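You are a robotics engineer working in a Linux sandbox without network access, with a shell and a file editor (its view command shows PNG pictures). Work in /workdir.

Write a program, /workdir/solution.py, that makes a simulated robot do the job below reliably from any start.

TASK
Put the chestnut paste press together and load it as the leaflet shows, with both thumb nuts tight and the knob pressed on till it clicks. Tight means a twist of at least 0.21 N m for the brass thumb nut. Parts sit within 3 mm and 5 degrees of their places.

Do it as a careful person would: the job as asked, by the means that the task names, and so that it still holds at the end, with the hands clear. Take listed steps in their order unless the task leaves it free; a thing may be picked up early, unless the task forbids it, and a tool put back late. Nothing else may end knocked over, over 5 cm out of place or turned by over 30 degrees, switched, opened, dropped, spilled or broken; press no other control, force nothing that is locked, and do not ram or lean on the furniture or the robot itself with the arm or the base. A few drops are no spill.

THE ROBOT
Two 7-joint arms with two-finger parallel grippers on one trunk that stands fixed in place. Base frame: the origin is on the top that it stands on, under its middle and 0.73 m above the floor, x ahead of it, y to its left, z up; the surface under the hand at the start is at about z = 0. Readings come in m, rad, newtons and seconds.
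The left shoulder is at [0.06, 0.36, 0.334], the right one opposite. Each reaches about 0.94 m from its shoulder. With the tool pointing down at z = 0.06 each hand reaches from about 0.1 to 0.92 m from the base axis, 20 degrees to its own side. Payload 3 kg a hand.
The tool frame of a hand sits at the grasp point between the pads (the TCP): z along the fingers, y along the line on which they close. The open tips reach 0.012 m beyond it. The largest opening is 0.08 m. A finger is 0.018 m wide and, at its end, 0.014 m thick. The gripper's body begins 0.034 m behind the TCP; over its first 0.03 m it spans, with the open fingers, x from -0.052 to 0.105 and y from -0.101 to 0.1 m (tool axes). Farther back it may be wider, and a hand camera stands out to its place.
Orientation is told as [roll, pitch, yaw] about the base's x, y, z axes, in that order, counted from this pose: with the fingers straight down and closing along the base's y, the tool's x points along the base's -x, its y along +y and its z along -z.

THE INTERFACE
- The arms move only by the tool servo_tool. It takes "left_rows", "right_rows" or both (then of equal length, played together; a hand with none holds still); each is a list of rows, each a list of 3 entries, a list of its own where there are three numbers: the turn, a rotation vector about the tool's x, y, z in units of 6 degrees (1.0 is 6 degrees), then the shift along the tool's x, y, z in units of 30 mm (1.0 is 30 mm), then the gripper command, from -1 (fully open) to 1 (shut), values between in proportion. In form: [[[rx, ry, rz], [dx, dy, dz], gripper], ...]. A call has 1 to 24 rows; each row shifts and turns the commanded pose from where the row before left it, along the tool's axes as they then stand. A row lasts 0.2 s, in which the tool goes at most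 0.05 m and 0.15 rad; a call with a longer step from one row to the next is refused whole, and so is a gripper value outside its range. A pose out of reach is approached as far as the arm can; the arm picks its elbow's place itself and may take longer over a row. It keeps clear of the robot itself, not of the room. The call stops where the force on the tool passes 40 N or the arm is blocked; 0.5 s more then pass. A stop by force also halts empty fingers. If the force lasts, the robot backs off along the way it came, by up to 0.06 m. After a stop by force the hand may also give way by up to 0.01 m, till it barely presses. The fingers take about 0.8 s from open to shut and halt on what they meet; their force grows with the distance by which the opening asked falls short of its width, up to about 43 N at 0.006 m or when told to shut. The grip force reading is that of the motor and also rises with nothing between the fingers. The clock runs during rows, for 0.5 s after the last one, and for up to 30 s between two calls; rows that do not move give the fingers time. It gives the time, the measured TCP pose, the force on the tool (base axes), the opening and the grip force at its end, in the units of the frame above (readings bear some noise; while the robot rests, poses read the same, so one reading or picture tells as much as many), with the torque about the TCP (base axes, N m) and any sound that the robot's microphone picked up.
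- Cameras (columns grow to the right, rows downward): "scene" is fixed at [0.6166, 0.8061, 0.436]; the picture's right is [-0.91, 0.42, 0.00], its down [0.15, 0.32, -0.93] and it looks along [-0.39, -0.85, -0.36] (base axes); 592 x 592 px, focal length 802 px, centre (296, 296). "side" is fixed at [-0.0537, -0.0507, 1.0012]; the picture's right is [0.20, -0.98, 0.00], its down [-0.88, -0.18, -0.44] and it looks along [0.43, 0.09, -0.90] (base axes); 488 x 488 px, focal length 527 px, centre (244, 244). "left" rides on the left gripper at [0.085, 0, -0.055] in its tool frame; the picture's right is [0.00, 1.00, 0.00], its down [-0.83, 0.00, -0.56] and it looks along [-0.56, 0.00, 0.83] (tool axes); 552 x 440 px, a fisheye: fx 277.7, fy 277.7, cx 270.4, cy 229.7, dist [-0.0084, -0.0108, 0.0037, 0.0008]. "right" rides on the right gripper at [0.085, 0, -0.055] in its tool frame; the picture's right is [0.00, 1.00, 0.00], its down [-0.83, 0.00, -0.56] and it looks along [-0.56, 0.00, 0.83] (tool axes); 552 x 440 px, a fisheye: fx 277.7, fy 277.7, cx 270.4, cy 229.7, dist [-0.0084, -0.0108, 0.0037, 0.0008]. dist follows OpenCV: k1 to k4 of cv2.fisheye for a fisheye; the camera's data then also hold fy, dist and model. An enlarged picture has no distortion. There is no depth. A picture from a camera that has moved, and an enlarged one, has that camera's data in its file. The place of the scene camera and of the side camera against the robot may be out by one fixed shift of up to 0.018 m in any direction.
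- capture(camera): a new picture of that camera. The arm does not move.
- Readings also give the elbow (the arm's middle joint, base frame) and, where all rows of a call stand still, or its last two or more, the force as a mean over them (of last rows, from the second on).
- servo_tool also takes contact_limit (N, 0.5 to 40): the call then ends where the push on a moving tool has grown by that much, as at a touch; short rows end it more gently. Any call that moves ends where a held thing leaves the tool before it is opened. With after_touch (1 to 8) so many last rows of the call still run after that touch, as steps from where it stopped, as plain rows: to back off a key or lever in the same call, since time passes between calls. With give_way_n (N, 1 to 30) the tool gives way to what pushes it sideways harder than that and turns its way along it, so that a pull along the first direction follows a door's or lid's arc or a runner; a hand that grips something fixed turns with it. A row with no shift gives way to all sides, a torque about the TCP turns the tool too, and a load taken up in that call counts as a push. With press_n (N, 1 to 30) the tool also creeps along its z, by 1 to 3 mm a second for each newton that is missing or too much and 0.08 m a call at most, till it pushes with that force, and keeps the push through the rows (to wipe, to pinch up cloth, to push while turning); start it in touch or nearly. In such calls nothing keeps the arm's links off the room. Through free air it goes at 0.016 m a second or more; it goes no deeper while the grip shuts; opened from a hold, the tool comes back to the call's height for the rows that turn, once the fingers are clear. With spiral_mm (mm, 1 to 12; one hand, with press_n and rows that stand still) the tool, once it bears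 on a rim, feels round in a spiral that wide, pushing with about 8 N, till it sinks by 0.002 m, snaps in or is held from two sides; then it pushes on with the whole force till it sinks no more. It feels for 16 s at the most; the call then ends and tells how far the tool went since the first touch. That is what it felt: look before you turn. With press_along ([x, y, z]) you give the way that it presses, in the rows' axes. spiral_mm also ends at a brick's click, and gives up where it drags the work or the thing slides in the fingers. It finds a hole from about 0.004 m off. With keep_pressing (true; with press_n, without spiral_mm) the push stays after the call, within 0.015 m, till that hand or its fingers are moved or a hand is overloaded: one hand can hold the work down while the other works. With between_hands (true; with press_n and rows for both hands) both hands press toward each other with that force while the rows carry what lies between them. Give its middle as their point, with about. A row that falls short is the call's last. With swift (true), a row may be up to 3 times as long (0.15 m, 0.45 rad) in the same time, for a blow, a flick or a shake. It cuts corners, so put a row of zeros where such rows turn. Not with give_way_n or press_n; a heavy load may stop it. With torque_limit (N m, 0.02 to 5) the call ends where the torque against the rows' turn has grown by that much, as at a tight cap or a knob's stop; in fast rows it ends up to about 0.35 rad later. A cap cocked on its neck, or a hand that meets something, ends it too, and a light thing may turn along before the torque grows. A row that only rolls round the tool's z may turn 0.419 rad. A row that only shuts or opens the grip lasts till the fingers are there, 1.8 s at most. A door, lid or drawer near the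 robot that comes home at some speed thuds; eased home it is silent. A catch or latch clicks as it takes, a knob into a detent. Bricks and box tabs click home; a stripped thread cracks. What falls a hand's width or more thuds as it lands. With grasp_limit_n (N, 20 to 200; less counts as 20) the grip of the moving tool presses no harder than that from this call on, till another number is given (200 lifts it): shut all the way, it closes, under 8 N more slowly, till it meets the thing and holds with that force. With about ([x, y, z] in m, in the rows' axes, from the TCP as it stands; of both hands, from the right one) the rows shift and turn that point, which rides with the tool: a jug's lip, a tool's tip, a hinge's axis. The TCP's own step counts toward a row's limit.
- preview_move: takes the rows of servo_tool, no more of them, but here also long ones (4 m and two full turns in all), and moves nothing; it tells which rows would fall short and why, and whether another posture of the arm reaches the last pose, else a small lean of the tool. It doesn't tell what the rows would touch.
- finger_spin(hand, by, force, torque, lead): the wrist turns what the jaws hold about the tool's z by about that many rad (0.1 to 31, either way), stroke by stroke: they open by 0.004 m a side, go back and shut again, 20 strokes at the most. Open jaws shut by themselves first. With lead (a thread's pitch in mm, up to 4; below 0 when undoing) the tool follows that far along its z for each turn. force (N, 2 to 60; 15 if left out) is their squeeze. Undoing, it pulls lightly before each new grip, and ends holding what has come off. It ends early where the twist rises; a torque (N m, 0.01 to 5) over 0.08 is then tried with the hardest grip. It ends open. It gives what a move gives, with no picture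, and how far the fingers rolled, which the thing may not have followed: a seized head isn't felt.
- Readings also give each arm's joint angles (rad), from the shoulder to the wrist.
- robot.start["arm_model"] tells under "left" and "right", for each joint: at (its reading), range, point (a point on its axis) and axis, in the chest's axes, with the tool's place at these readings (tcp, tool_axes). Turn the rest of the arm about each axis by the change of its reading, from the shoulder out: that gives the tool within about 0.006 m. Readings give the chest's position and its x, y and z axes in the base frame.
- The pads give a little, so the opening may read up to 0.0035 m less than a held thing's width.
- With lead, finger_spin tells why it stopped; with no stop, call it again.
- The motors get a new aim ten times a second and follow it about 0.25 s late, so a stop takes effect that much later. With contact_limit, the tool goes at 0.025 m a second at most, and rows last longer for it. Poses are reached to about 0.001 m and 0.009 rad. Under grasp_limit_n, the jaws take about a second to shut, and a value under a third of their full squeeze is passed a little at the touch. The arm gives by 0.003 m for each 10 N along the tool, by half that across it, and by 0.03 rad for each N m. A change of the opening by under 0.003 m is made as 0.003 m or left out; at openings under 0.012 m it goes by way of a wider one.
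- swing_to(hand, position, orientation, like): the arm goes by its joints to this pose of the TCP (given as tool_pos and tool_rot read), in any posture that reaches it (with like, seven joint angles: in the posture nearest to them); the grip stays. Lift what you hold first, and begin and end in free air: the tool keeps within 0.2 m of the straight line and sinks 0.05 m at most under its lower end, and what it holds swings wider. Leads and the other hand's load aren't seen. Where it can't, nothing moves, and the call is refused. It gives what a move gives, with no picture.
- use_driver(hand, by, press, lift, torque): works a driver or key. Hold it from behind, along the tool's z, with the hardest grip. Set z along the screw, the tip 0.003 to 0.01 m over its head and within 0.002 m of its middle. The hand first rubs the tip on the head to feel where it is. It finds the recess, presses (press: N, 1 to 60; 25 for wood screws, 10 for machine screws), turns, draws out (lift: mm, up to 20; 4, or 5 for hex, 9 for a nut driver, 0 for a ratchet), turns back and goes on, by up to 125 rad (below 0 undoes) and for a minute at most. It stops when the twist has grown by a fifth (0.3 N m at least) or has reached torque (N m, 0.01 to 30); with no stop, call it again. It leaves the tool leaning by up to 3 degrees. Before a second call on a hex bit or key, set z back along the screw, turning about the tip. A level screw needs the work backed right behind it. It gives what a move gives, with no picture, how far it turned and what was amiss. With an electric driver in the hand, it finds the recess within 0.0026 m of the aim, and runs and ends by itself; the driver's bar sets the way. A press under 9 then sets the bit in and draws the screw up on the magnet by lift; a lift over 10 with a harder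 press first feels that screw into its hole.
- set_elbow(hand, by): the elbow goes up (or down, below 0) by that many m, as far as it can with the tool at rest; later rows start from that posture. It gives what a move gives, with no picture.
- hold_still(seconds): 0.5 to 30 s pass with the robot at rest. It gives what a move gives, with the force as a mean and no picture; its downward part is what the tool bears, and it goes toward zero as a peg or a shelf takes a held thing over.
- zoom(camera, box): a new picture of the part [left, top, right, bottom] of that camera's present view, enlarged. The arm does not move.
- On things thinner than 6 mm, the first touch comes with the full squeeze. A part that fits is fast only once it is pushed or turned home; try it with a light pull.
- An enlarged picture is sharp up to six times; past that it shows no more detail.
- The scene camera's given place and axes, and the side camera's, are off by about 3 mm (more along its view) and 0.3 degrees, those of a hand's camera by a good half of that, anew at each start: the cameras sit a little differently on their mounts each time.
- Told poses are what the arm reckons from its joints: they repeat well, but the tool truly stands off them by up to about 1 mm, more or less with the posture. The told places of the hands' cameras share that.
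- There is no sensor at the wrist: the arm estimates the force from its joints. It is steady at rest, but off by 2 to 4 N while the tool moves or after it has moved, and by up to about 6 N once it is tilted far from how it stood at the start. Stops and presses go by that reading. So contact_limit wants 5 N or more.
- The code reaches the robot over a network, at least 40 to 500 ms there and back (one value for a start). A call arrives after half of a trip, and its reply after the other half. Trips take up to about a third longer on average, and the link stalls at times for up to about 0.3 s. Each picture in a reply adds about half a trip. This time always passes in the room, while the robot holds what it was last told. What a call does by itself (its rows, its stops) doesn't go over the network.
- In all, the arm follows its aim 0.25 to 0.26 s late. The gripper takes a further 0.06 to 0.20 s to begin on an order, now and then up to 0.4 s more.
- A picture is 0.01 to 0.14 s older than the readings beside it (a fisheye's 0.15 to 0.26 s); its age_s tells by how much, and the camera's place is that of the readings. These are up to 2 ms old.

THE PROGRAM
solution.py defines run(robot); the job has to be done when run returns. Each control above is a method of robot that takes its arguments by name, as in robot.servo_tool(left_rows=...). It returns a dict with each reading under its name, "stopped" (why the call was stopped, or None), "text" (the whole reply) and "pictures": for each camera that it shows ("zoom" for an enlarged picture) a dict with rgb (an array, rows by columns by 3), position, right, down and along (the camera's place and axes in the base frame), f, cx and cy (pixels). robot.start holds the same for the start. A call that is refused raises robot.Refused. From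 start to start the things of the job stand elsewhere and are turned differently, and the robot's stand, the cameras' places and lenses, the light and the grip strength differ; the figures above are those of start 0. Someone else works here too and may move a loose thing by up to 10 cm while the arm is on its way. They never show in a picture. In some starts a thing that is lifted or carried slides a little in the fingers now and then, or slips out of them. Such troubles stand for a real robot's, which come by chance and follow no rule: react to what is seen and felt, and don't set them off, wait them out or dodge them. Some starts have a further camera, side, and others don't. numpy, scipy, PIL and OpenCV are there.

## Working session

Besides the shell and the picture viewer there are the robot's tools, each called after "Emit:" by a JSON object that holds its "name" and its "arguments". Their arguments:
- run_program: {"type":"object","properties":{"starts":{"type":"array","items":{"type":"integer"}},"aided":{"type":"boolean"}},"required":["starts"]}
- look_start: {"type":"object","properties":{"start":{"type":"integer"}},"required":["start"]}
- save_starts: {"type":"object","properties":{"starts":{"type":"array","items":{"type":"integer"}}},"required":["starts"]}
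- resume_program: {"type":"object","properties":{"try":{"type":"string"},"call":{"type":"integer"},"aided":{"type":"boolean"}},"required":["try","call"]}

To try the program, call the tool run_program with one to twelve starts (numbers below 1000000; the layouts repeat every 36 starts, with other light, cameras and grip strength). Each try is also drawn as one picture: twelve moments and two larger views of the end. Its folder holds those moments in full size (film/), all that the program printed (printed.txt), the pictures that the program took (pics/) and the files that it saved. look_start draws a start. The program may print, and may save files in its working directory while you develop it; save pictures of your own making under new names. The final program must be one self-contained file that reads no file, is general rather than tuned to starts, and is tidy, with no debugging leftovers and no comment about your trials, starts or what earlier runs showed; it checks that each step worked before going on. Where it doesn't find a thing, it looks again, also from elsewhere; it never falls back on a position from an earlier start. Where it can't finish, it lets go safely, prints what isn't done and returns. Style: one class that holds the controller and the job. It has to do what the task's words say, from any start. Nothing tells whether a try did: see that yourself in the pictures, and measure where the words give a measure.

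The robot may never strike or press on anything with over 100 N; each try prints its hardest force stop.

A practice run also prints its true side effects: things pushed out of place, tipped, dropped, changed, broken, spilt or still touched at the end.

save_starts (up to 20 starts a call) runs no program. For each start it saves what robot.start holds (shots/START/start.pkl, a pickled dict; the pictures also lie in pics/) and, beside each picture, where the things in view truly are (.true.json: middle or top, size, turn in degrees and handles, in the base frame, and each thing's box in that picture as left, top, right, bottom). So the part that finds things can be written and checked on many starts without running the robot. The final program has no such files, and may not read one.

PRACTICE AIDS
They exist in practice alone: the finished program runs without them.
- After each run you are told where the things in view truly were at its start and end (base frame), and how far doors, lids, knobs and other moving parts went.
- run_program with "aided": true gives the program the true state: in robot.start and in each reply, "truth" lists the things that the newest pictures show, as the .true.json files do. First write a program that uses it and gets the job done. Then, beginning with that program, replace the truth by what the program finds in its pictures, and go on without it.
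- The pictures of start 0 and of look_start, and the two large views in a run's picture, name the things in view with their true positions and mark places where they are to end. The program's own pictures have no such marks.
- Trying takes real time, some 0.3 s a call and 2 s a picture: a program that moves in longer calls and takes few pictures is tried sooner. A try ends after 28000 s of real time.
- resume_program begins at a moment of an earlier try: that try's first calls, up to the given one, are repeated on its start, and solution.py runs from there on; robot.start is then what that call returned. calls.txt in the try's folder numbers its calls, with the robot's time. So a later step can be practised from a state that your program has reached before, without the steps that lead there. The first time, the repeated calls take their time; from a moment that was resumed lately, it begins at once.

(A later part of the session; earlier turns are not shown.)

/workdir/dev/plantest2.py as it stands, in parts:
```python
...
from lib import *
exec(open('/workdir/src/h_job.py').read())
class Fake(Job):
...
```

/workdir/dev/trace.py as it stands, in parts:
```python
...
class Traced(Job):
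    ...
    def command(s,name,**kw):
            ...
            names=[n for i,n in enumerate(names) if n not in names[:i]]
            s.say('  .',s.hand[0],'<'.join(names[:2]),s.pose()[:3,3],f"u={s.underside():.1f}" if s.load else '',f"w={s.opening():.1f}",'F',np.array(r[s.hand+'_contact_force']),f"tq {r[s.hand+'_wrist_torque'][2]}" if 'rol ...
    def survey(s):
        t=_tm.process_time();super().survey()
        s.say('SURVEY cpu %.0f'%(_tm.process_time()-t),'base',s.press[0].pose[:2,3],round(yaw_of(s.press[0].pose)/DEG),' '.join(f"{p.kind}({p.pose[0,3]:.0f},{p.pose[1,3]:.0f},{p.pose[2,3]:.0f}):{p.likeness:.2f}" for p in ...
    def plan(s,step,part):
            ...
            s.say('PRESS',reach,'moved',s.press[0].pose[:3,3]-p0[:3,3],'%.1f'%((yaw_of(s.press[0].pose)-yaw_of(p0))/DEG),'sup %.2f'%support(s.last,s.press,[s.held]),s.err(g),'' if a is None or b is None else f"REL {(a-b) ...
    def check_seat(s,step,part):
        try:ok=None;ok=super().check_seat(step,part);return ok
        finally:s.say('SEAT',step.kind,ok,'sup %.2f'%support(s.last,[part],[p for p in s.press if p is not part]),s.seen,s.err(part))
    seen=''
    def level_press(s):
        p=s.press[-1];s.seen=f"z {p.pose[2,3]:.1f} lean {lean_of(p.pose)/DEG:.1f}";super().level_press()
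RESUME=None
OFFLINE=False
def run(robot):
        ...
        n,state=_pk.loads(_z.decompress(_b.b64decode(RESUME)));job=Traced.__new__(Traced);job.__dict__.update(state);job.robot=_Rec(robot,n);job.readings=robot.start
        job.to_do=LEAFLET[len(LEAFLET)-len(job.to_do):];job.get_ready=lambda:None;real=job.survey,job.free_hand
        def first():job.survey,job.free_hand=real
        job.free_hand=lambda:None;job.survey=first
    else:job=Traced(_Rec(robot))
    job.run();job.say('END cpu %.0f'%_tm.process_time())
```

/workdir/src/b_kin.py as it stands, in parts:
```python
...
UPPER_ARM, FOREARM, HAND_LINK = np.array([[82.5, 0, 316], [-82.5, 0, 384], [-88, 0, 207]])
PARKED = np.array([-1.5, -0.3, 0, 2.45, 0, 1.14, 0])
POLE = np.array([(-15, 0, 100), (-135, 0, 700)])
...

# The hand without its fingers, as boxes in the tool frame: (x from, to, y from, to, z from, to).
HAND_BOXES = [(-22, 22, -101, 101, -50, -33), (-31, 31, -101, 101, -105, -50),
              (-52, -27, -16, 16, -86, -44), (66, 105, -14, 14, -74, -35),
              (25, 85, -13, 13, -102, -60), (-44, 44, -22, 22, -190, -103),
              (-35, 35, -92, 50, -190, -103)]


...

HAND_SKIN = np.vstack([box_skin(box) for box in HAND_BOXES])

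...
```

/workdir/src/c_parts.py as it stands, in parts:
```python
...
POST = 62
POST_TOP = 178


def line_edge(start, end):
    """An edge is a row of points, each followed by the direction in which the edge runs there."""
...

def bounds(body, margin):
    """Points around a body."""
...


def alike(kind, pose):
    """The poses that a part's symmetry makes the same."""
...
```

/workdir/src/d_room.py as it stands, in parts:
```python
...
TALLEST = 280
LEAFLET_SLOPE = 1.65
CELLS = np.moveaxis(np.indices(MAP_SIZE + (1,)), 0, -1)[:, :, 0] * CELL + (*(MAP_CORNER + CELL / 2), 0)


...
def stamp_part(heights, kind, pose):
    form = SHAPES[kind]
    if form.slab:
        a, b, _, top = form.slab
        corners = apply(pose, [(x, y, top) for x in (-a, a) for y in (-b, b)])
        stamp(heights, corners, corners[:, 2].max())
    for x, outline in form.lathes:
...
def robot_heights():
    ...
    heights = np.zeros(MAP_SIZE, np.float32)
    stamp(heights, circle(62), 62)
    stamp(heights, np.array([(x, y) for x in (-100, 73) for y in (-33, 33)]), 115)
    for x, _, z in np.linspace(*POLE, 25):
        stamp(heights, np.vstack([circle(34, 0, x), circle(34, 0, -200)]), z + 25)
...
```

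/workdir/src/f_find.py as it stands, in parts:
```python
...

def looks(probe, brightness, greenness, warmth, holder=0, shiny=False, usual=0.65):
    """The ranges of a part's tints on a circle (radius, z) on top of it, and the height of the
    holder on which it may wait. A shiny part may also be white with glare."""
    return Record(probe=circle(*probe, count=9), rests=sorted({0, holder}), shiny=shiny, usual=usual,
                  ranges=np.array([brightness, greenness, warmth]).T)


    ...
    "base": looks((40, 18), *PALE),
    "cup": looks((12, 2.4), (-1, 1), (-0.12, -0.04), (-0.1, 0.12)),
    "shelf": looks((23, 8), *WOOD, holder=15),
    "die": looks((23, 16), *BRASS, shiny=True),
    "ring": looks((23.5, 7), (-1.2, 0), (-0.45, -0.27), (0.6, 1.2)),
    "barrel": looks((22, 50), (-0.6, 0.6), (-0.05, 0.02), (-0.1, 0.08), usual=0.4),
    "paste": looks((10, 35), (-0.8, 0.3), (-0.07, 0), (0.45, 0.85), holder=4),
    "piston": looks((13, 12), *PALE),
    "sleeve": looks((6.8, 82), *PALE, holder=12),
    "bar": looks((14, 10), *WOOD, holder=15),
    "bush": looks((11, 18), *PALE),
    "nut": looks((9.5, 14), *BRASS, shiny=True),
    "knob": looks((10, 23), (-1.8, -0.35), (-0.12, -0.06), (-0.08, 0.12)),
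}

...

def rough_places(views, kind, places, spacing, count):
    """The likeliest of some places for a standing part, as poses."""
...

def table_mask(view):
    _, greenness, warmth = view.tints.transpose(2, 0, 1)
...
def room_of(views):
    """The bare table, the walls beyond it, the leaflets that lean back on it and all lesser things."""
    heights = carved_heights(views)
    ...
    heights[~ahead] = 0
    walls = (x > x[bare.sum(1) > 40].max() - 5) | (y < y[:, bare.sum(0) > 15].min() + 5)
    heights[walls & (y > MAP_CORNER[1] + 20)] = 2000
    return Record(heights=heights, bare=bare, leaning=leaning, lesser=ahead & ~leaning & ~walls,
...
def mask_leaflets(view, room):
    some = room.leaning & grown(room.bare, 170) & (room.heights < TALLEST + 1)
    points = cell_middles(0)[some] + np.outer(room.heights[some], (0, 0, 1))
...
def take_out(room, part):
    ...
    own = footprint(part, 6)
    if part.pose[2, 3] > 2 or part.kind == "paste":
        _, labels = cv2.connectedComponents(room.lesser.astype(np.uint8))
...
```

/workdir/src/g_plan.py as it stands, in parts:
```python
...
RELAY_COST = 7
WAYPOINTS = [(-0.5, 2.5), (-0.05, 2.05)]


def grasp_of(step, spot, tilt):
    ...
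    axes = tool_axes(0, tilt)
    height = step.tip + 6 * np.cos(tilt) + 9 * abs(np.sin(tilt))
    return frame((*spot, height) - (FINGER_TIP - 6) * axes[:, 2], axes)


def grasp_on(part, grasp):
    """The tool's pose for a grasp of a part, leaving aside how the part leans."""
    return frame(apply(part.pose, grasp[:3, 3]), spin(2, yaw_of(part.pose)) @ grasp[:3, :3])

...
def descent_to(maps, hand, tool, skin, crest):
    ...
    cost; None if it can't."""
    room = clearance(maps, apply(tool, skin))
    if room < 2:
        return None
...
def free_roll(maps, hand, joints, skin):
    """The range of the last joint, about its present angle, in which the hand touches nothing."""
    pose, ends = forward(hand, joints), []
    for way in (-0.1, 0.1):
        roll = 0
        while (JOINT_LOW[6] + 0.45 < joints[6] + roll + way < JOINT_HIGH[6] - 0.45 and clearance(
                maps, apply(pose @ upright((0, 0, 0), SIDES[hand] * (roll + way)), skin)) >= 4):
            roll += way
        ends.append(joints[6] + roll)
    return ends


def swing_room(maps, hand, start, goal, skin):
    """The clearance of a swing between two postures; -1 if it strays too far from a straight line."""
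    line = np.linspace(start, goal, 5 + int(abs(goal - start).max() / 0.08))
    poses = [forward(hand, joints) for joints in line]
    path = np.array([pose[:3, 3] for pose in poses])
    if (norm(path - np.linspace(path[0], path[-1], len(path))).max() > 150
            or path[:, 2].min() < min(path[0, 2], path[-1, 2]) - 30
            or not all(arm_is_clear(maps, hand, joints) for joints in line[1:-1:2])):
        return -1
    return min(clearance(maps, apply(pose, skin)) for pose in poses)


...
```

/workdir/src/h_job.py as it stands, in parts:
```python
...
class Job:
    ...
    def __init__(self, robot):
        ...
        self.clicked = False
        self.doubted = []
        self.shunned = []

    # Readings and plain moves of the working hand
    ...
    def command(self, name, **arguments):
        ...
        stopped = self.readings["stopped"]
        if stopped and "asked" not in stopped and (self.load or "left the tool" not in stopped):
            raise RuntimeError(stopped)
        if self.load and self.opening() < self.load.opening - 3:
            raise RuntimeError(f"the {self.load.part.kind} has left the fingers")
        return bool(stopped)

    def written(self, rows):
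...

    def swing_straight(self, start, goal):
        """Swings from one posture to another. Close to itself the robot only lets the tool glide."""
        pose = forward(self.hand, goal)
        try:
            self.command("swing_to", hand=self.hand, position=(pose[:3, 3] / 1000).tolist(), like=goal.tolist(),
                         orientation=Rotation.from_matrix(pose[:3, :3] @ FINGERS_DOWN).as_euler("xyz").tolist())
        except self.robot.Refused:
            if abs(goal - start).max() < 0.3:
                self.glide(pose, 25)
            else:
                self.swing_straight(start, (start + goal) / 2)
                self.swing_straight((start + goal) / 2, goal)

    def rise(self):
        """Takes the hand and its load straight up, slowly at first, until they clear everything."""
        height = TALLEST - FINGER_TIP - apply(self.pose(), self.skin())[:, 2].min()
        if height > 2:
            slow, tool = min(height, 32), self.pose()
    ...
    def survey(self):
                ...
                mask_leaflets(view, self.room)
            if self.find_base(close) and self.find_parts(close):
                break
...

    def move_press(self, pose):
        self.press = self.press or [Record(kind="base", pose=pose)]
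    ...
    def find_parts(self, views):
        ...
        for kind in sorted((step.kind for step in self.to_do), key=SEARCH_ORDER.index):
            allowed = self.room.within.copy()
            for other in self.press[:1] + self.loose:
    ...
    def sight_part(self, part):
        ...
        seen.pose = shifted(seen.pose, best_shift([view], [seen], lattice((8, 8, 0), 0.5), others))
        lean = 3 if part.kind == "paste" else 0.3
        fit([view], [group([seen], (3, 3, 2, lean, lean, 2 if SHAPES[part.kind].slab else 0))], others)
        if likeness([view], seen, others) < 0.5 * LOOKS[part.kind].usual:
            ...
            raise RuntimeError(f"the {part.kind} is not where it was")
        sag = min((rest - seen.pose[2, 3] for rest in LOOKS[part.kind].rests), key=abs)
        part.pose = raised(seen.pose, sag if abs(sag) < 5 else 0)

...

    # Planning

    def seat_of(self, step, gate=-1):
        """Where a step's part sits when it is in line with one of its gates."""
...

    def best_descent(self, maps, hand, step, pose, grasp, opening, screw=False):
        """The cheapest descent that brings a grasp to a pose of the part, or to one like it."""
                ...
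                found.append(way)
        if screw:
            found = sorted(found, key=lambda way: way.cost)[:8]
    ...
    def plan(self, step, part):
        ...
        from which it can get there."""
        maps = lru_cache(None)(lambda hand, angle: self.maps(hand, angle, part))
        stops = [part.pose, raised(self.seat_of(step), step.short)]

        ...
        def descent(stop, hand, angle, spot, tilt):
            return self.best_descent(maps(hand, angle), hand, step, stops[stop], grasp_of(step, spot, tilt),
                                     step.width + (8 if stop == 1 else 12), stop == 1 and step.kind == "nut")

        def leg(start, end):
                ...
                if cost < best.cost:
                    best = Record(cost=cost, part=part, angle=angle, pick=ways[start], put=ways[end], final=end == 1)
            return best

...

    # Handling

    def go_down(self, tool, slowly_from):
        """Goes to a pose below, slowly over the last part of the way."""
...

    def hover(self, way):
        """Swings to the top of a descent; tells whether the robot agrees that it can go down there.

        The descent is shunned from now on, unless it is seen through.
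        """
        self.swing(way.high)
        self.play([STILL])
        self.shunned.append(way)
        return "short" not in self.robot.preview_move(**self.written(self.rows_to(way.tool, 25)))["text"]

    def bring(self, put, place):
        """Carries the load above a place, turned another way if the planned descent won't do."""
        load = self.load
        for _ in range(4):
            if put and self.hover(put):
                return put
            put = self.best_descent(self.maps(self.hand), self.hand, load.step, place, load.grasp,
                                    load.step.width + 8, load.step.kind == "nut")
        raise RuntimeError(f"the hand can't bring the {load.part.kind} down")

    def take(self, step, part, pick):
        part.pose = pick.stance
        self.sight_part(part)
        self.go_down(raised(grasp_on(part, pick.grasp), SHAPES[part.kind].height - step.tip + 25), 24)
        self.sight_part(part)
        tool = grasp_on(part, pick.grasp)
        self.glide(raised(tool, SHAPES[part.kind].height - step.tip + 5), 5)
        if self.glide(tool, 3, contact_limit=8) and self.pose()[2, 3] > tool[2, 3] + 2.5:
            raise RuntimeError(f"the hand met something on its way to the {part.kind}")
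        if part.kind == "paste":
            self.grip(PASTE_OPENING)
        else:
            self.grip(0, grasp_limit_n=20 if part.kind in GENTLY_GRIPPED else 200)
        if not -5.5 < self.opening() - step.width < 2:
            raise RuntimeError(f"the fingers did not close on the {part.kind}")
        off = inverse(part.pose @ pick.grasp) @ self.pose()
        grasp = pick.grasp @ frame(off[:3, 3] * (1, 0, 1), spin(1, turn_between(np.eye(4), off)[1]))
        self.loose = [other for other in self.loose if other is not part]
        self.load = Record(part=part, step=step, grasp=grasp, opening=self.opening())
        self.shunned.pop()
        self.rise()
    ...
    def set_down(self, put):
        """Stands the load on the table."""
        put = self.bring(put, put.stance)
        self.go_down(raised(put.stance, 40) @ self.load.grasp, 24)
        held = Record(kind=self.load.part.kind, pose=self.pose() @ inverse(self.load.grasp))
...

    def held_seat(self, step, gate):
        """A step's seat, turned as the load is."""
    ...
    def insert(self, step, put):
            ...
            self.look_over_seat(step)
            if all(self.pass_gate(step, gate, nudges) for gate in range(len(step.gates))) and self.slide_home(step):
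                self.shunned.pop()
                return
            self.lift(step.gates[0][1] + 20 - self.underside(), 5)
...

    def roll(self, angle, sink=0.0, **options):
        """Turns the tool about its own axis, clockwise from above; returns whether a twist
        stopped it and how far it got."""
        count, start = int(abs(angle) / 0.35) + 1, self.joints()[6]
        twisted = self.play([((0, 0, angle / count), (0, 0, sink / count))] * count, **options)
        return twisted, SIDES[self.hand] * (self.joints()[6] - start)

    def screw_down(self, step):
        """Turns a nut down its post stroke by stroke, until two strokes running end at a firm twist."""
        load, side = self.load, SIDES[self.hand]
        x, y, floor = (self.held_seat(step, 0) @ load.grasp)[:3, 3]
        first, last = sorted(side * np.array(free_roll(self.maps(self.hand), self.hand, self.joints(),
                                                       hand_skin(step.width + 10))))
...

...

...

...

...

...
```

View /workdir/pics/a.png

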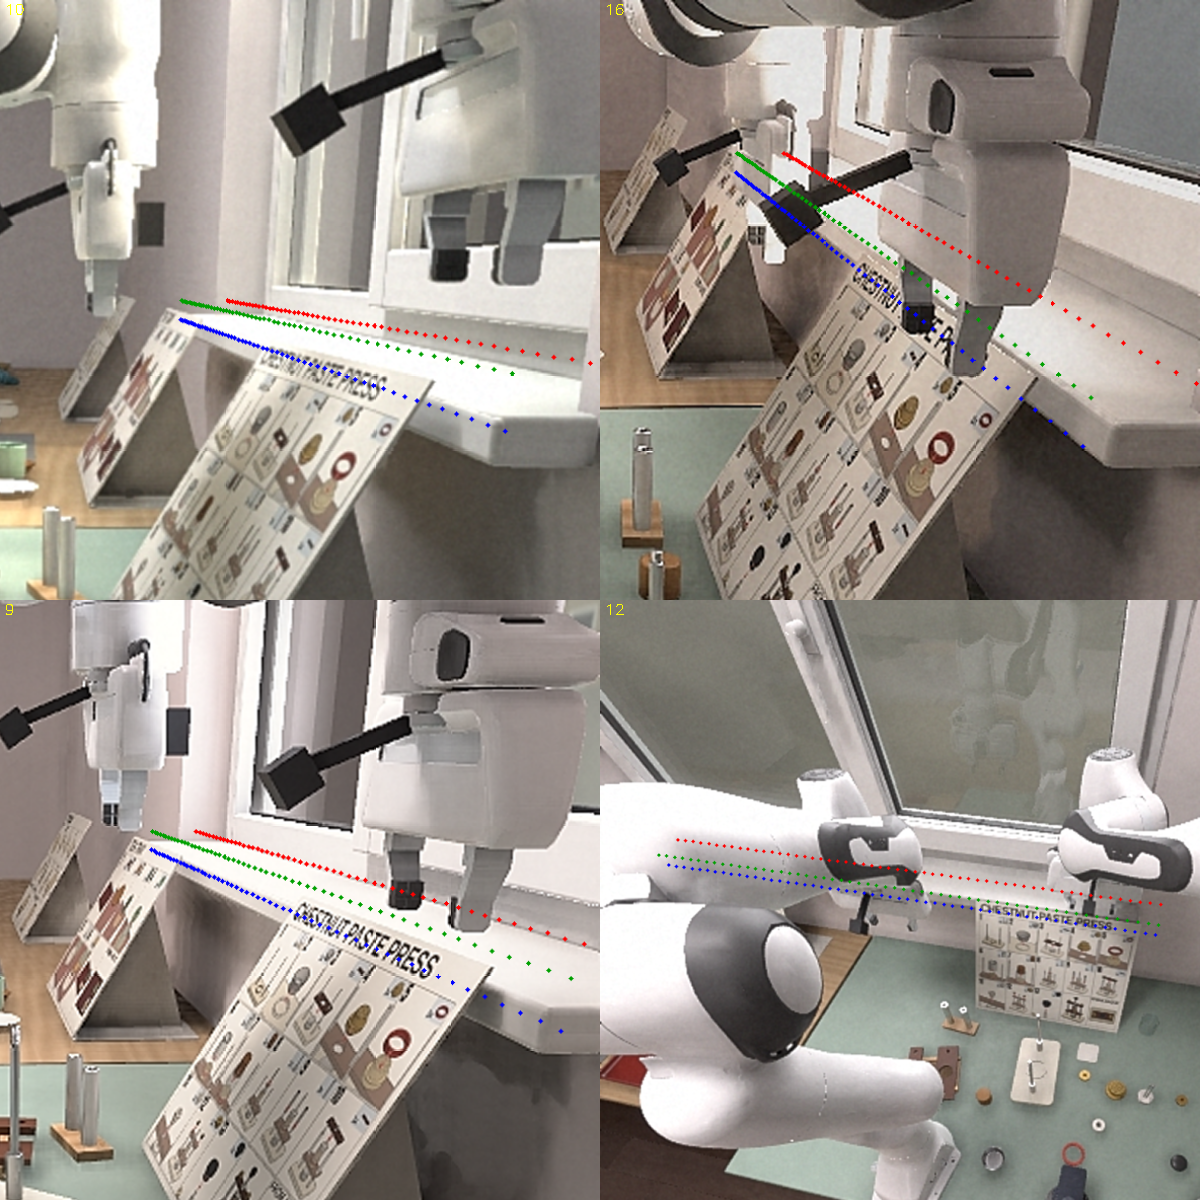

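```bash
cd /workdir && cp -r src /tmp/src_030 && dev/e <<'EOF'
# --- kinematics / room
sub('B','PARKED = np.array([-1.5, -0.3, 0, 2.45, 0, 1.14, 0])','PARKED = np.array([-1.5, 0, 0, 0.95, 0, 2.2, 0])')
sub('B','''# The hand without its fingers, as boxes in the tool frame: (x from, to, y from, to, z from, to).
HAND_BOXES = [(-22, 22, -101, 101, -50, -33), (-31, 31, -101, 101, -105, -50),
              (-52, -27, -16, 16, -86, -44), (66, 105, -14, 14, -74, -35),
              (25, 85, -13, 13, -102, -60), (-44, 44, -22, 22, -190, -103),
              (-35, 35, -92, 50, -190, -103)]
''','''# The hand without fingers and camera, as boxes in the tool frame: (x from, to, y from, to, z from, to).
HAND_BOXES = [(-22, 22, -101, 101, -50, -33), (-31, 31, -101, 101, -105, -50),
              (-52, -27, -16, 16, -86, -44), (25, 85, -13, 13, -102, -60),
              (-44, 44, -22, 22, -190, -103), (-35, 35, -92, 50, -190, -103)]
CAMERA_CUBE = frame((85, 0, -55), spin(1, -34 * DEG))
''')
sub('B','HAND_SKIN = np.vstack([box_skin(box) for box in HAND_BOXES])','HAND_SKIN = np.vstack([box_skin(box) for box in HAND_BOXES] + [apply(CAMERA_CUBE, box_skin((-15, 15) * 3))])')
sub('D','''    form = SHAPES[kind]
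    if form.slab:
        a, b, _, top''','''    form = SHAPES[kind]
    if lean_of(pose) > FALLEN:
        stamp(heights, corners_of(kind, pose), corners_of(kind, pose)[:, 2].max())
    if form.slab:
        a, b, _, top''')
sub('D','LEAFLET_SLOPE = 1.65\n','LEAFLET_SLOPE = 1.65\nSILL_DEPTH = 78\n')
sub('D','''    stamp(heights, circle(62), 62)
    stamp(heights, np.array([(x, y) for x in (-100, 73) for y in (-33, 33)]), 115)
''','''    stamp(heights, circle(55), 62)
    stamp(heights, np.vstack([circle(12, 0, x, y) for x in (-88, 61) for y in (-18, 18)]), 110)
''')
sub('F','''    walls = (x > x[bare.sum(1) > 40].max() - 5) | (y < y[:, bare.sum(0) > 15].min() + 5)
''','''    back = x[bare.sum(1) > 40].max()
    walls = (x > back - 5) | (y < y[:, bare.sum(0) > 15].min() + 5)
    heights[x > back - SILL_DEPTH] = TALLEST + 1
''')
sub('F','"""The bare table, the walls beyond it, the leaflets that lean back on it and all lesser things."""','''"""The bare table, the walls and the window sill, the leaflets that lean back, and lesser things."""''')
sub('F','some = room.leaning & grown(room.bare, 170) & (room.heights < TALLEST + 1)','some = room.leaning & grown(room.bare, 170) & (room.heights < TALLEST + 2)')
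# --- parts
sub('C','''def alike(kind, pose):''','''def corners_of(kind, pose):
    return apply(pose, SHAPES[kind].creases[:, :3])


def resting(kind, lean, yaw):
    """The pose of a part that rests on the table at a lean, with its middle above the origin."""
    pose = frame(rotation=spin(2, yaw) @ spin(1, lean))
    x, y, _ = apply(pose, (0, 0, SHAPES[kind].height / 2))
    return shifted(pose, (-x, -y, -corners_of(kind, pose)[:, 2].min()))


def alike(kind, pose):''')
sub('C','POST_TOP = 178\n','POST_TOP = 178\nFALLEN = 30 * DEG\nUPSIDE_DOWN = 150 * DEG\n')
sub('C','''def bounds(body, margin):''','''# How far the finger tips go down a part that stands on its head, and its width there.
HEAD_GRIPS = {"cup": (12, 48), "die": (7, 35), "bush": (9, 19.3), "nut": (11.5, 28), "knob": (10, 25.8)}


def bounds(body, margin):''')
# --- finding
sub('F','''def looks(probe, brightness, greenness, warmth, holder=0, shiny=False, usual=0.65):
    """The ranges of a part's tints on a circle (radius, z) on top of it, and the height of the
    holder on which it may wait. A shiny part may also be white with glare."""
    return Record(probe=circle(*probe, count=9), rests=sorted({0, holder}), shiny=shiny, usual=usual,
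                  ranges=np.array([brightness, greenness, warmth]).T)
''','''def looks(probe, brightness, greenness, warmth, holder=0, leans=(), shiny=False, usual=0.65):
    """The ranges of a part's tints on a circle (radius, z) on top of it, the height of the holder
    on which it may wait, and the other leans at which it may come to rest. A shiny part may also
    be white with glare."""
    return Record(probe=circle(*probe, count=9), rests=sorted({0, holder}), leans=np.multiply(leans, DEG),
                  shiny=shiny, usual=usual, ranges=np.array([brightness, greenness, warmth]).T)
''')
sub('F','(-0.1, 0.12)),\n    "shelf"','(-0.1, 0.12), leans=[180]),\n    "shelf"')
sub('F','looks((23, 16), *BRASS, shiny=True)','looks((23, 16), *BRASS, leans=[120, 180], shiny=True)')
sub('F','(-0.1, 0.08), usual=0.4)','(-0.1, 0.08), leans=[90], usual=0.4)')
sub('F','(0.45, 0.85), holder=4)','(0.45, 0.85), holder=4, leans=[10, 90])')
sub('F','looks((13, 12), *PALE)','looks((13, 12), *PALE, leans=[102])')
sub('F','*PALE, holder=12)','*PALE, holder=12, leans=[90])')
sub('F','looks((11, 18), *PALE)','looks((11, 18), *PALE, leans=[62, 90, 180])')
sub('F','looks((9.5, 14), *BRASS, shiny=True)','looks((9.5, 14), *BRASS, leans=[90, 180], shiny=True)')
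sub('F','(-0.08, 0.12)),\n}','(-0.08, 0.12), leans=[62, 90, 180]),\n}')
s=open('/workdir/src/f_find.py').read()
a=s.index('def rough_places');b=s.index('def table_mask')
s=s[:a]+'''def rough_places(views, kind, lean, places, spacing, count):
    """The likeliest of some places for a part that rests at a lean, as poses."""
    on_side = FALLEN < lean < UPSIDE_DOWN
    yaws = range(0, 180, 5) if SHAPES[kind].slab else range(0, 360, 8 if on_side else 45 if 0 < lean < FALLEN else 360)
    stances = [resting(kind, lean, yaw * DEG) for yaw in yaws]
    probe = (circle(3, apply(stances[0], (0, 0, SHAPES[kind].height / 2))[2], count=9) if on_side
             else apply(stances[0], LOOKS[kind].probe))
    seen = [in_sight(view, places + probe.mean(0)) for view in views]
    tints = np.zeros(len(places))
    for view, part in zip(views, seen):
        tints[part] = np.maximum(tints[part], tint_match(view, kind, places[part, None] + probe))
    sums = np.zeros((len(stances), 2, len(places)))
    patches = places[:, 0] // 120 * 100 + places[:, 1] // 120
    for view, part in zip(views, seen):
        part = part & (tints > 0.45)
        for patch in np.unique(patches[part]):
            some = np.flatnonzero(part & (patches == patch))
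            middle = places[some].mean(0)
            for stance, total in zip(stances, sums):
                edges = edges_seen(Record(kind=kind, pose=shifted(stance, middle)), view.eye[:3, 3])
                edges = edges[np.linspace(0, len(edges) - 1, 120).astype(int)]
                total[:, some] += agreement(view, edges, places[some] - middle, spacing / 2)
    scores = np.sqrt(tints) * sums[:, 0] / (sums[:, 1] + 20)
    best, poses = scores.max(0), []
    while len(poses) < count and best.max(initial=0) > 0.02:
        at = best.argmax()
        poses.append(shifted(stances[scores[:, at].argmax()], places[at]))
        best[norm(places[:, :2] - places[at, :2]) < 12] = 0
    return poses


def find(views, kind, allowed, rests):
    """The parts of a kind that may be on the allowed cells of the map, resting at a height and a lean."""
    found = []
    for z, lean in rests:
        stride = 2 if SHAPES[kind].slab or (lean and allowed.sum() > 5000) else 1
        places = cell_middles(z)[::stride, ::stride][allowed[::stride, ::stride]]
        for pose in rough_places(views, kind, lean, places, stride * CELL, 4):
            body = Record(kind=kind, pose=pose)
            spread = (3, 3, 3, 4, 4, 0) if lean else (3, 3, 2, 0, 0, 3 if SHAPES[kind].slab else 0)
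            fit(views, [group([body], spread)], reaches=(2, 2, 1.5, 1, 1))
            body.likeness = likeness(views, body)
            found.append(body)
    return found


'''+s[b:]
s=s.replace('if part.pose[2, 3] > 2 or part.kind == "paste":','if corners_of(part.kind, part.pose)[:, 2].min() > 3 or part.kind == "paste":')
open('/workdir/src/f_find.py','w').write(s)
# --- planning
sub('G','''    height = step.tip + 6 * np.cos(tilt) + 9 * abs(np.sin(tilt))
    return frame((*spot, height) - (FINGER_TIP - 6) * axes[:, 2], axes)
''','''    reach = 6 * abs(np.cos(tilt)) + 9 * abs(np.sin(tilt))
    height = step.tip + (reach if abs(tilt) < 130 * DEG else -reach)
    return frame((*spot, height) - (FINGER_TIP - 6) * axes[:, 2], axes)


def fits_hand(kind, grasp):
    """Whether a part that is held in a grasp leaves the body of the hand free."""
    form, points = SHAPES[kind], apply(grasp, HAND_SKIN)
    within = (abs(points[:, :2]) < form.slab[:2]).all(1) if form.slab else norm(points[:, :2]) < form.radius
    return not (within & (abs(points[:, 2] - form.height / 2) < form.height / 2 + 3)).any()
''')
sub('G','''    """The tool's pose for a grasp of a part, leaving aside how the part leans."""
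    return frame(''','''    """The tool's pose for a grasp of a part, leaving aside a slight lean of the part."""
    if lean_of(part.pose) > 4 * DEG:
        return part.pose @ grasp
    return frame(''')
sub('G','''WAYPOINTS = [(-0.5, 2.5), (-0.05, 2.05)]
''','''WAYPOINTS = [(-0.5, 2.5), (-0.05, 2.05), (-0.5, 1.5)]

# Ways to stand a fallen part up: the side on which the hand leans, its tilt and how far it then turns.
TURNS = ([(1, tilt, 96) for tilt in (-36, -30, -24, -18, -12)] + [(-1, tilt, 96) for tilt in (60, 48, 36)]
         + [(side, tilt, 0) for tilt in (0, 24, 36) for side in (1, -1)])
''')
sub('G','    room = clearance(maps, apply(tool, skin))\n','    room = clearance(maps, apply(raised(tool, -1), skin))\n')
sub('G','''    """The clearance of a swing between two postures; -1 if it strays too far from a straight line."""
    line = np.linspace(start, goal, 5 + int(abs(goal - start).max() / 0.08))
    poses = [forward(hand, joints) for joints in line]
    path = np.array([pose[:3, 3] for pose in poses])
    if (norm(path - np.linspace(path[0], path[-1], len(path))).max() > 150
            or path[:, 2].min() < min(path[0, 2], path[-1, 2]) - 30
            or not all(arm_is_clear(maps, hand, joints) for joints in line[1:-1:2])):
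        return -1
    return min(clearance(maps, apply(pose, skin)) for pose in poses)
''','''    """The clearance of a swing between two postures; -1 if the tool dips or the arm touches on the way."""
    line = np.linspace(start, goal, 5 + int(abs(goal - start).max() / 0.08))
    poses = [forward(hand, joints) for joints in line]
    heights = [pose[2, 3] for pose in poses]
    if (min(heights) < min(heights[0], heights[-1]) - 30
            or not all(arm_is_clear(maps, hand, joints) for joints in line[1:-1:2])):
        return -1
    return min(clearance(maps, apply(pose, skin)) for pose in poses)


def stray(hand, start, goal):
    """How far the tool leaves the straight line in a swing."""
    path = np.array([forward(hand, joints)[:3, 3] for joints in np.linspace(start, goal, 9)])
    return norm(path - np.linspace(path[0], path[-1], 9)).max()
''')
EOF
sed -n 1,25p src/h_job.py
```

```text
# ----------------------------------------------------------------------------------------------
# The job
# ----------------------------------------------------------------------------------------------

# Where each hand camera looks at the table from (x, y, yaw), first and when that isn't enough.
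STATIONS = [{"left": [(360, 520, 0), (450, 180, 0), (220, 140, 0)],
             "right": [(360, -480, 0), (450, -180, 0), (220, -140, 0)]},
            {"left": [(260, 680, -40), (470, 380, -60), (380, 60, -30)],
             "right": [(260, -640, 40), (470, -380, 60), (380, -60, 30)]}]
SEARCH_ORDER = ["shelf", "bar", "ring", "die", "paste", "bush", "nut", "knob", "piston", "sleeve", "cup", "barrel"]
GENTLY_GRIPPED = ("cup", "ring", "barrel")
PASTE_OPENING = 33
PITCH = 1.5
NUDGES = [[(0, 0, 0)], [(0, 0, 0), *circle(1.3, count=4)], [(0, 0, 0), *circle(2.2, count=6)]]
ATTEMPTS = 6
STILL = np.zeros((2, 3))


class Job:
    """Drives the robot through the leaflet. A move that goes wrong raises RuntimeError."""

    def __init__(self, robot):
        self.robot = robot
```

```bash
cd /workdir && dev/e <<'EOF'
def cut(a,b,new):
    s=open('/workdir/src/h_job.py').read();i=s.index(a);j=s.index(b,i) if b else len(s)
    open('/workdir/src/h_job.py','w').write(s[:i]+new+s[j:])
sub('H','''GENTLY_GRIPPED = ("cup", "ring", "barrel")
PASTE_OPENING = 33
PITCH = 1.5
''','''GRIP_LIMITS = {"cup": 20, "ring": 20, "barrel": 20, "nut": 40}
PASTE_OPENING = 33
THREAD_LEAD = 1.25 / (2 * np.pi)
THREAD_RUN = 8.7
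''')
sub('H','ATTEMPTS = 6','ATTEMPTS = 7')
sub('H','''        self.doubted = []
        self.shunned = []
''','''        self.lost = True
        self.own_ground = np.ones(MAP_SIZE, bool)
        self.fallen = set()
        self.doubted = []
        self.way = None
        self.shunned = []
        self.unseen = None
''')
sub('H','''        if stopped and "asked" not in stopped and (self.load or "left the tool" not in stopped):
            raise RuntimeError(stopped)
        if self.load and self.opening() < self.load.opening - 3:
            raise RuntimeError(f"the {self.load.part.kind} has left the fingers")
        return bool(stopped)
''','''        slipped = "left the tool" in str(stopped)
        if self.load and (slipped or self.opening() < self.load.opening - 3):
            self.fallen.add(self.load.part.kind)
            self.load = self.way = None
            raise RuntimeError("it has slipped out of the fingers")
        if stopped and "asked" not in stopped and not slipped:
            raise RuntimeError(stopped)
        return bool(stopped)
''')
cut('    def swing_straight','    def rise','''    def swing_straight(self, start, goal):
        """Swings from one posture to another. Close to itself the robot only lets the tool glide."""
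        pose = forward(self.hand, goal)
        if stray(self.hand, start, goal) < 140:
            try:
                angles = Rotation.from_matrix(pose[:3, :3] @ FINGERS_DOWN).as_euler("xyz")
                self.command("swing_to", hand=self.hand, position=(pose[:3, 3] / 1000).tolist(),
                             orientation=angles.tolist(), like=goal.tolist())
                return
            except self.robot.Refused:
                if abs(goal - start).max() < 0.3:
                    self.glide(pose, 25)
                    return
        self.swing_straight(start, (start + goal) / 2)
        self.swing_straight((start + goal) / 2, goal)

''')
cut('            if self.find_base(close) and','    def move_press','''            sure = self.find_base(close) and self.find_parts(close)
            if sure:
                break
        if not self.press:
            raise RuntimeError("the base is not to be seen")
        for part in self.press[:1] + self.loose:
            take_out(self.room, part)
        if sure and self.own_ground.all():
            self.own_ground = grown(self.room.bare, 4) | np.any([footprint(part, 80) for part in self.loose], 0)
        self.lost = False

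    def choose(self, views, kind, allowed):
        """The likeliest part of a kind on the allowed cells; None if nothing is like it."""
        looks, found = LOOKS[kind], []
        for rests in ([(z, 0) for z in looks.rests], [(0, lean) for lean in looks.leans]):
            for part in find(views, kind, allowed, rests):
                part.likeness *= 0.6 ** sum(doubt.kind == kind and norm(doubt.pose[:2, 3] - part.pose[:2, 3]) < 10
                                            and abs(lean_of(doubt.pose) - lean_of(part.pose)) < 8 * DEG
                                            for doubt in self.doubted)
                found.append(part)
            best = max(found, key=lambda part: part.likeness, default=None)
            if best and best.likeness > 0.75 * looks.usual and kind not in self.fallen:
                break
        return best if best and best.likeness > 0.45 * looks.usual else None

    def find_base(self, views):
        covered = cv2.blur(self.room.bare.astype(np.float32), (41, 41)) < 0.8
        base = self.choose(views, "base", self.room.within & covered) if len(self.press) < 3 else None
        if base:
            self.move_press(base.pose)
        return bool(self.press)

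''')
sub('H','allowed = self.room.within.copy()','allowed = self.room.within & self.own_ground')
sub('H','''        lean = 3 if part.kind == "paste" else 0.3
''','''        lean = 3 if part.kind == "paste" or lean_of(part.pose) > 4 * DEG else 0.3
''')
sub('H','''        sag = min((rest - seen.pose[2, 3] for rest in LOOKS[part.kind].rests), key=abs)
''','''        lowest = corners_of(seen.kind, seen.pose)[:, 2].min() if lean_of(seen.pose) > 4 * DEG else seen.pose[2, 3]
        sag = min((rest - lowest for rest in LOOKS[part.kind].rests), key=abs)
''')
sub('H','''    # Planning

''','''    def sight_seat(self, step, yaw):
        """The part that sits in a step's seat or is caught just above it; None if none is seen."""
        home = Record(kind=step.kind, pose=upright(self.seat_of(step)[:3, 3], yaw))
        view = self.look_at(bounds(home, 20))
        shift = best_shift([view], [home], lattice((2, 2, 12), 0.7) + (0, 0, 14), self.press)
        caught = Record(kind=step.kind, pose=shifted(home.pose, shift))
        for part in (home, caught):
            press = [Record(kind=other.kind, pose=other.pose) for other in self.press]
            fit([view], [group([*press, part], (1, 1, 1.5, 0.1, 0.1, 0.3)),
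                         group([part], (1, 1, 1.5, 2, 2, 0.5 if SHAPES[part.kind].slab else 0))])
            part.support = support(view, [part], press)
            part.pose = self.press[0].pose @ inverse(press[0].pose) @ part.pose
        part = caught if caught.support > 1.2 * home.support + 0.03 else home
        return part if part.support > 0.18 else None

    # Planning

''')
cut('    def best_descent','        if screw:','''    def best_descent(self, maps, hand, step, stances, grasp, gap, screw=False):
        """The cheapest descent that brings a grasp, with a gap to open by, to one of a part's stances."""
        skin, found = hand_skin(step.width + gap), []
        for stance in stances if fits_hand(step.kind, grasp) else []:
            way = descent_to(maps, hand, stance @ grasp, skin, TALLEST + step.tip)
            if way:
                way.stances, way.stance, way.grasp = stances, stance, grasp
                way.cost += sum(1.5 + 4 * (norm(turn_between(bad.tool, way.tool)) < 0.5) for bad in self.shunned
                                if bad.hand == hand and norm(bad.tool[:3, 3] - way.tool[:3, 3]) < 30)
                found.append(way)
''')
sub('H','''        maps = lru_cache(None)(lambda hand, angle: self.maps(hand, angle, part))
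''','''        if lean_of(part.pose) > FALLEN:
            return self.plan_turn(step, part)
        maps = lru_cache(None)(lambda hand, angle: self.maps(hand, angle, part))
''')
sub('H','''            return self.best_descent(maps(hand, angle), hand, step, stops[stop], grasp_of(step, spot, tilt),
                                     step.width + (8 if stop == 1 else 12), stop == 1 and step.kind == "nut")
''','''            return self.best_descent(maps(hand, angle), hand, step, alike(step.kind, stops[stop]),
                                     grasp_of(step, spot, tilt), 8 if stop == 1 else 12,
                                     stop == 1 and step.kind == "nut")
''')
sub('H','''                    best = Record(cost=cost, part=part, angle=angle, pick=ways[start], put=ways[end], final=end == 1)
''','''                    best = Record(cost=cost, part=part, step=step, angle=angle, pick=ways[start], put=ways[end],
                                  final=end == 1)
''')
sub('H','''    # Handling

''','''    def plan_turn(self, step, part):
        """How to take a fallen part and put it down turned towards upright, or else at a better place."""
        kind, lean, best = part.kind, lean_of(part.pose), Record(cost=np.inf)
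        if lean > UPSIDE_DOWN:
            step = leaflet_step(kind, step.seat, step.gates, *HEAD_GRIPS[kind][::-1])
        places = [place[:3, 3] for place in self.free_places(part)[:40:8]]
        for hand in SIDES:
            angle = waiting_angle(OTHER[hand], [part.pose])
            maps = self.maps(hand, angle, part)
            for side, tilt, turn in TURNS:
                grasp = grasp_of(step, (2.5 * side * (lean < UPSIDE_DOWN), 0), tilt * DEG + side * lean)
                pick = self.best_descent(maps, hand, step, alike(kind, part.pose), grasp, 12)
                if not pick or pick.cost + 20 * (not turn) > best.cost:
                    continue
                rests = [resting(kind, -side * max(lean - turn * DEG, 0), yaw * DEG) for yaw in range(0, 360, 30)]
                drop = max(4 - apply(rests[0] @ grasp, hand_skin(80))[:, 2].min(), 0)
                stances = [shifted(rest, place + (0, 0, drop)) for place in places for rest in rests]
                put = self.best_descent(maps, hand, step, stances, grasp, 8)
                cost = pick.cost + put.cost + drop / 3 + 20 * (not turn) if put else np.inf
                if cost < best.cost:
                    best = Record(cost=cost, part=part, step=step, angle=angle, pick=pick, put=put, final=False)
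        return best

    # Handling

''')
cut('    def hover','    def held_seat','''    def hover(self, way):
        """Swings to the top of a descent; tells whether the robot agrees that it can go down there."""
        self.way = way
        self.swing(way.high)
        self.play([STILL])
        if "short" not in self.robot.preview_move(**self.written(self.rows_to(way.tool, 25)))["text"]:
            return True
        self.shunned.append(way)
        return False

    def bring(self, put):
        """Carries the load to the top of a descent, or of one like it if that one won't do."""
        load, stances = self.load, put.stances
        for _ in range(4):
            if put and self.hover(put):
                return put
            put = self.best_descent(self.maps(self.hand), self.hand, load.step, stances, load.grasp, 8,
                                    load.step.kind == "nut")
        raise RuntimeError("the hand can't bring it down")

    def overlap(self, part, tool):
        """How far a part reaches up past the finger tips, with the tool in a pose."""
        return corners_of(part.kind, part.pose)[:, 2].max() - tool[2, 3] + FINGER_TIP

    def take(self, step, part, pick):
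        part.pose = pick.stance
        self.sight_part(part)
        tool = grasp_on(part, pick.grasp)
        self.go_down(raised(tool, self.overlap(part, tool) + 25), 24)
        self.sight_part(part)
        tool = grasp_on(part, pick.grasp)
        self.glide(raised(tool, self.overlap(part, tool) + 5), 5)
        if self.glide(tool, 3, contact_limit=8) and self.pose()[2, 3] > tool[2, 3] + 2.5:
            raise RuntimeError("the hand met something on its way down")
        if part.kind == "paste":
            self.grip(PASTE_OPENING)
        else:
            self.grip(0, grasp_limit_n=GRIP_LIMITS.get(part.kind, 200))
        if not -5.5 < self.opening() - step.width < 2:
            raise RuntimeError("the fingers did not close on it")
        off = inverse(part.pose @ pick.grasp) @ self.pose()
        grasp = pick.grasp @ frame(off[:3, 3] * (1, 0, 1), spin(1, turn_between(np.eye(4), off)[1]))
        self.loose = [other for other in self.loose if other is not part]
        self.load = Record(part=part, step=step, grasp=grasp, opening=self.opening(), pick=pick)

    def underside(self):
        return (self.pose() @ inverse(self.load.grasp))[2, 3]

    def lower_to(self, height, pace, force):
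        """Lowers the load until its underside is at a height; tells whether it got there."""
        self.lift(height - self.underside(), pace, contact_limit=force)
        return self.underside() < height + 2

    def let_go(self):
        """Opens the fingers and lifts them off the part, which is returned."""
        part, step = self.load.part, self.load.step
        part.pose = self.pose() @ inverse(self.load.grasp)
        self.load = None
        self.grip(step.width + 8)
        self.lift(self.overlap(part, self.pose()) + 8, 5)
        return part

    def set_down(self, put):
        """Puts the load on the table."""
        put = self.bring(put)
        self.go_down(raised(put.stance, 40) @ self.load.grasp, 24)
        held = Record(kind=self.load.part.kind, pose=self.pose() @ inverse(self.load.grasp))
        self.sight_load(self.look_at(bounds(held, 12)), [])
        if not self.glide(raised(put.stance, 6) @ self.load.grasp, 5, contact_limit=10):
            self.lift(-7, 1, contact_limit=6)
        self.loose.append(self.let_go())
        self.rise()

''')
sub('H','        self.bring(put, put.stance)\n','        self.bring(put)\n')
sub('H','''self.slide_home(step):
                self.shunned.pop()
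                return''','''self.slide_home(step):
                return''')
cut('    def roll','    def press_home','''    def roll(self, angle, sink=0.0, **options):
        """Turns the tool about its own axis, clockwise from above; returns whether a twist
        stopped it and how far it got."""
        count, start = int(abs(angle) / 0.38) + 1, self.pose()
        twisted = self.play([((0, 0, angle / count), (0, 0, sink / count))] * count, **options)
        return twisted, (turn_between(start, self.pose())[2] - angle / 2 + np.pi) % (2 * np.pi) + angle / 2 - np.pi

    def screw_down(self, step):
        """Turns the held nut down its post stroke by stroke, past the thread's length and until two
        strokes running end at a firm twist. The pads slip before the thread would suffer."""
        load, self.load = self.load, None
        x, y, floor = (upright(self.seat_of(step)[:3, 3], yaw_of(self.pose() @ inverse(load.grasp))) @ load.grasp)[:3, 3]
        top, run, firm = self.pose()[2, 3], 0, 0
        for _ in range(45):
            first, last = free_roll(self.maps(self.hand), self.hand, self.joints(), hand_skin(step.width + 10))
            angle = min(last, 4.2)
            twisted, angle = self.roll(angle, min(angle * THREAD_LEAD, self.pose()[2, 3] - floor),
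                                       torque_limit=0.25 if run > THREAD_RUN else 0.8)
            firm = firm + 1 if twisted and angle < 1.2 else 0
            run += angle * THREAD_LEAD
            if firm > 1 or run > 1.5 * THREAD_RUN:
                break
            self.grip(step.width + 10)
            self.roll(max(first, last - (2 if run > THREAD_RUN else 4.2)) - angle)
            axes = tool_axes(yaw_of(self.pose() @ frame(rotation=FINGERS_DOWN)))
            self.glide(frame((x, y, max(floor, top - run)), axes), 2)
            self.grip(0)
            if self.opening() < step.width - 5:
                raise RuntimeError("the fingers have lost the nut")
        if firm < 2:
            raise RuntimeError("the nut does not come tight")
        self.load = load

''')
cut('    def check_seat','    def get_ready','''    def accept(self, step, part):
        """Adds a part to the press if it is in its place, else to the loose ones; tells which."""
        off = part.pose[:3, 3] - self.seat_of(step)[:3, 3]
        if norm(off[:2]) > 3 or off[2] > 3 or lean_of(part.pose) > 5 * DEG:
            self.loose.append(part)
            return False
        self.press.append(part)
        self.level_press()
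        return True

    def search_seat(self, step):
        """Looks for a missing part in its seat. One that was let go there is taken to be there."""
        seat = self.seat_of(step)
        ways = [self.best_descent(self.maps(hand), hand, step, alike(step.kind, raised(seat, 60)),
                                  grasp_of(step, step.spots[0], 0), 30) for hand in SIDES]
        way, part = min((way for way in ways if way), key=lambda way: way.cost, default=None), None
        if way:
            self.use(way.hand)
            self.grip(step.width + 30)
            if self.hover(way):
                self.go_down(way.tool, 24)
                part = self.sight_seat(step, yaw_of(seat))
                self.rise()
        return part or (Record(kind=step.kind, pose=seat) if self.unseen is step else None)

    def carry_out(self, step):
        """Takes a step's part one leg further; tells whether it is in its place then."""
        parts = [part for part in self.loose if part.kind == step.kind]
        if len(parts) < sum(other.kind == step.kind for other in self.to_do):
            part = self.search_seat(step)
            if part and step.kind == "nut":
                self.loose.append(part)
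            elif part and self.accept(step, part):
                return True
            parts = [part] if part else parts
        plan = min((self.plan(step, part) for part in parts), key=lambda plan: plan.cost, default=None)
        if not plan:
            raise RuntimeError("it is not to be seen")
        if plan.cost == np.inf:
            raise RuntimeError("no hand can bring it to its place")
        self.use(plan.pick.hand, plan.angle)
        self.grip(plan.step.width + 12)
        if not self.hover(plan.pick):
            return False
        self.take(plan.step, plan.part, plan.pick)
        if plan.final:
            return self.fit_in(step, plan.put)
        self.rise()
        if lean_of(plan.part.pose) > FALLEN:
            self.lost = True
            self.fallen.add(step.kind)
        self.set_down(plan.put)
        return False

    def fit_in(self, step, put):
        """Fits the load into the press; tells whether it is in its place then."""
        self.clicked = False
        if step.kind != "nut" or norm(self.load.part.pose[:3, 3] - self.seat_of(step)[:3, 3]) > 12:
            self.rise()
            self.insert(step, put)
        if step.kind == "nut":
            self.screw_down(step)
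        yaw = yaw_of(self.let_go().pose)
        if step.kind == "knob":
            self.press_home(step)
        self.lift(45, 15, settle=True)
        part = self.sight_seat(step, yaw)
        self.rise()
        if not part:
            self.unseen, self.way = step, None
            raise RuntimeError("it is not to be seen in its place")
        return self.accept(step, part)

    def free_hand(self):
        """After a trouble: lifts the hand clear and puts what it still holds on the table."""
        if not self.load:
            self.grip(self.opening() + 8)
        self.rise()
        if self.load:
            load, maps = self.load, self.maps(self.hand)
            ways = (self.best_descent(maps, self.hand, load.step, alike(load.part.kind, place), load.grasp, 12)
                    for place in self.free_places(load.part)[:30])
            self.set_down(next((way for way in ways if way), load.pick))

''')
cut('    def run(self):','\n\ndef run(robot)','''    def attempt(self, action, subject):
        """Does something and returns what it gives; after a trouble, tells of it and returns None."""
        try:
            return action()
        except (RuntimeError, self.robot.Refused) as trouble:
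            print(f"{subject}: {trouble}")
            self.lost = True
            self.shunned += [self.way] if self.way else []
            return None
        finally:
            self.way = None

    def advance(self):
        if self.lost:
            self.free_hand()
            self.survey()
        return self.carry_out(self.to_do[0])

    def run(self):
        self.attempt(self.get_ready, "start")
        troubles = 0
        while self.to_do and troubles < ATTEMPTS:
            if self.attempt(self.advance, self.to_do[0].kind):
                self.to_do.pop(0)
                troubles = 0
            else:
                troubles += 1 if self.lost else 0.5
        if self.to_do:
            self.attempt(self.free_hand, "end")
            print("Not done: " + ", ".join(step.kind for step in self.to_do))
        self.attempt(lambda: self.use(OTHER[self.hand]), "end")
''')
sub('G','''    """The range of the last joint, about its present angle, in which the hand touches nothing."""
    pose, ends = forward(hand, joints), []
    for way in (-0.1, 0.1):
        roll = 0
        while (JOINT_LOW[6] + 0.45 < joints[6] + roll + way < JOINT_HIGH[6] - 0.45 and clearance(
                maps, apply(pose @ upright((0, 0, 0), SIDES[hand] * (roll + way)), skin)) >= 4):
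            roll += way
        ends.append(joints[6] + roll)
    return ends
''','''    """How far the tool can roll back and forth from a posture without touching anything."""
    pose, ends = forward(hand, joints), []
    for way in (-0.1, 0.1):
        roll = 0
        while (way * SIDES[hand] * (joints[6] + SIDES[hand] * roll - np.mean([JOINT_LOW[6], JOINT_HIGH[6]])) < 0.23
               and clearance(maps, apply(pose @ upright((0, 0, 0), roll + way), skin)) >= 4):
            roll += way
        ends.append(roll)
    return ends
''')
sub('T','''    def check_seat(s,step,part):
        try:ok=None;ok=super().check_seat(step,part);return ok
        finally:s.say('SEAT',step.kind,ok,'sup %.2f'%support(s.last,[part],[p for p in s.press if p is not part]),s.seen,s.err(part))
    seen=''
    def level_press(s):
        p=s.press[-1];s.seen=f"z {p.pose[2,3]:.1f} lean {lean_of(p.pose)/DEG:.1f}";super().level_press()
''','''    def sight_seat(s,step,yaw):
        p=super().sight_seat(step,yaw)
        s.say('SEAT',step.kind,*(('sup %.2f'%p.support,'off',p.pose[:3,3]-s.seat_of(step)[:3,3],s.err(p)) if p else ['NONE']));return p
''')
sub('T',"f\"{p.kind}({p.pose[0,3]:.0f},{p.pose[1,3]:.0f},{p.pose[2,3]:.0f}):{p.likeness:.2f}\"","f\"{p.kind}({p.pose[0,3]:.0f},{p.pose[1,3]:.0f}{'' if lean_of(p.pose)<.07 else ',L%.0f'%(lean_of(p.pose)/DEG)}):{p.likeness:.2f}\"")
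sub('T',"""job.get_ready=lambda:None;real=job.survey,job.free_hand
        def first():job.survey,job.free_hand=real
        job.free_hand=lambda:None;job.survey=first
""","""job.get_ready=lambda:None
""")
sub('T',"if 'roll' in names else ''","if 'roll' in names else ''")
EOF
grep -n "ATTEMPTS\|check_seat\|shunned.pop" src/h_job.py
```

```text
18:ATTEMPTS = 7
718:        while self.to_do and troubles < ATTEMPTS:
```

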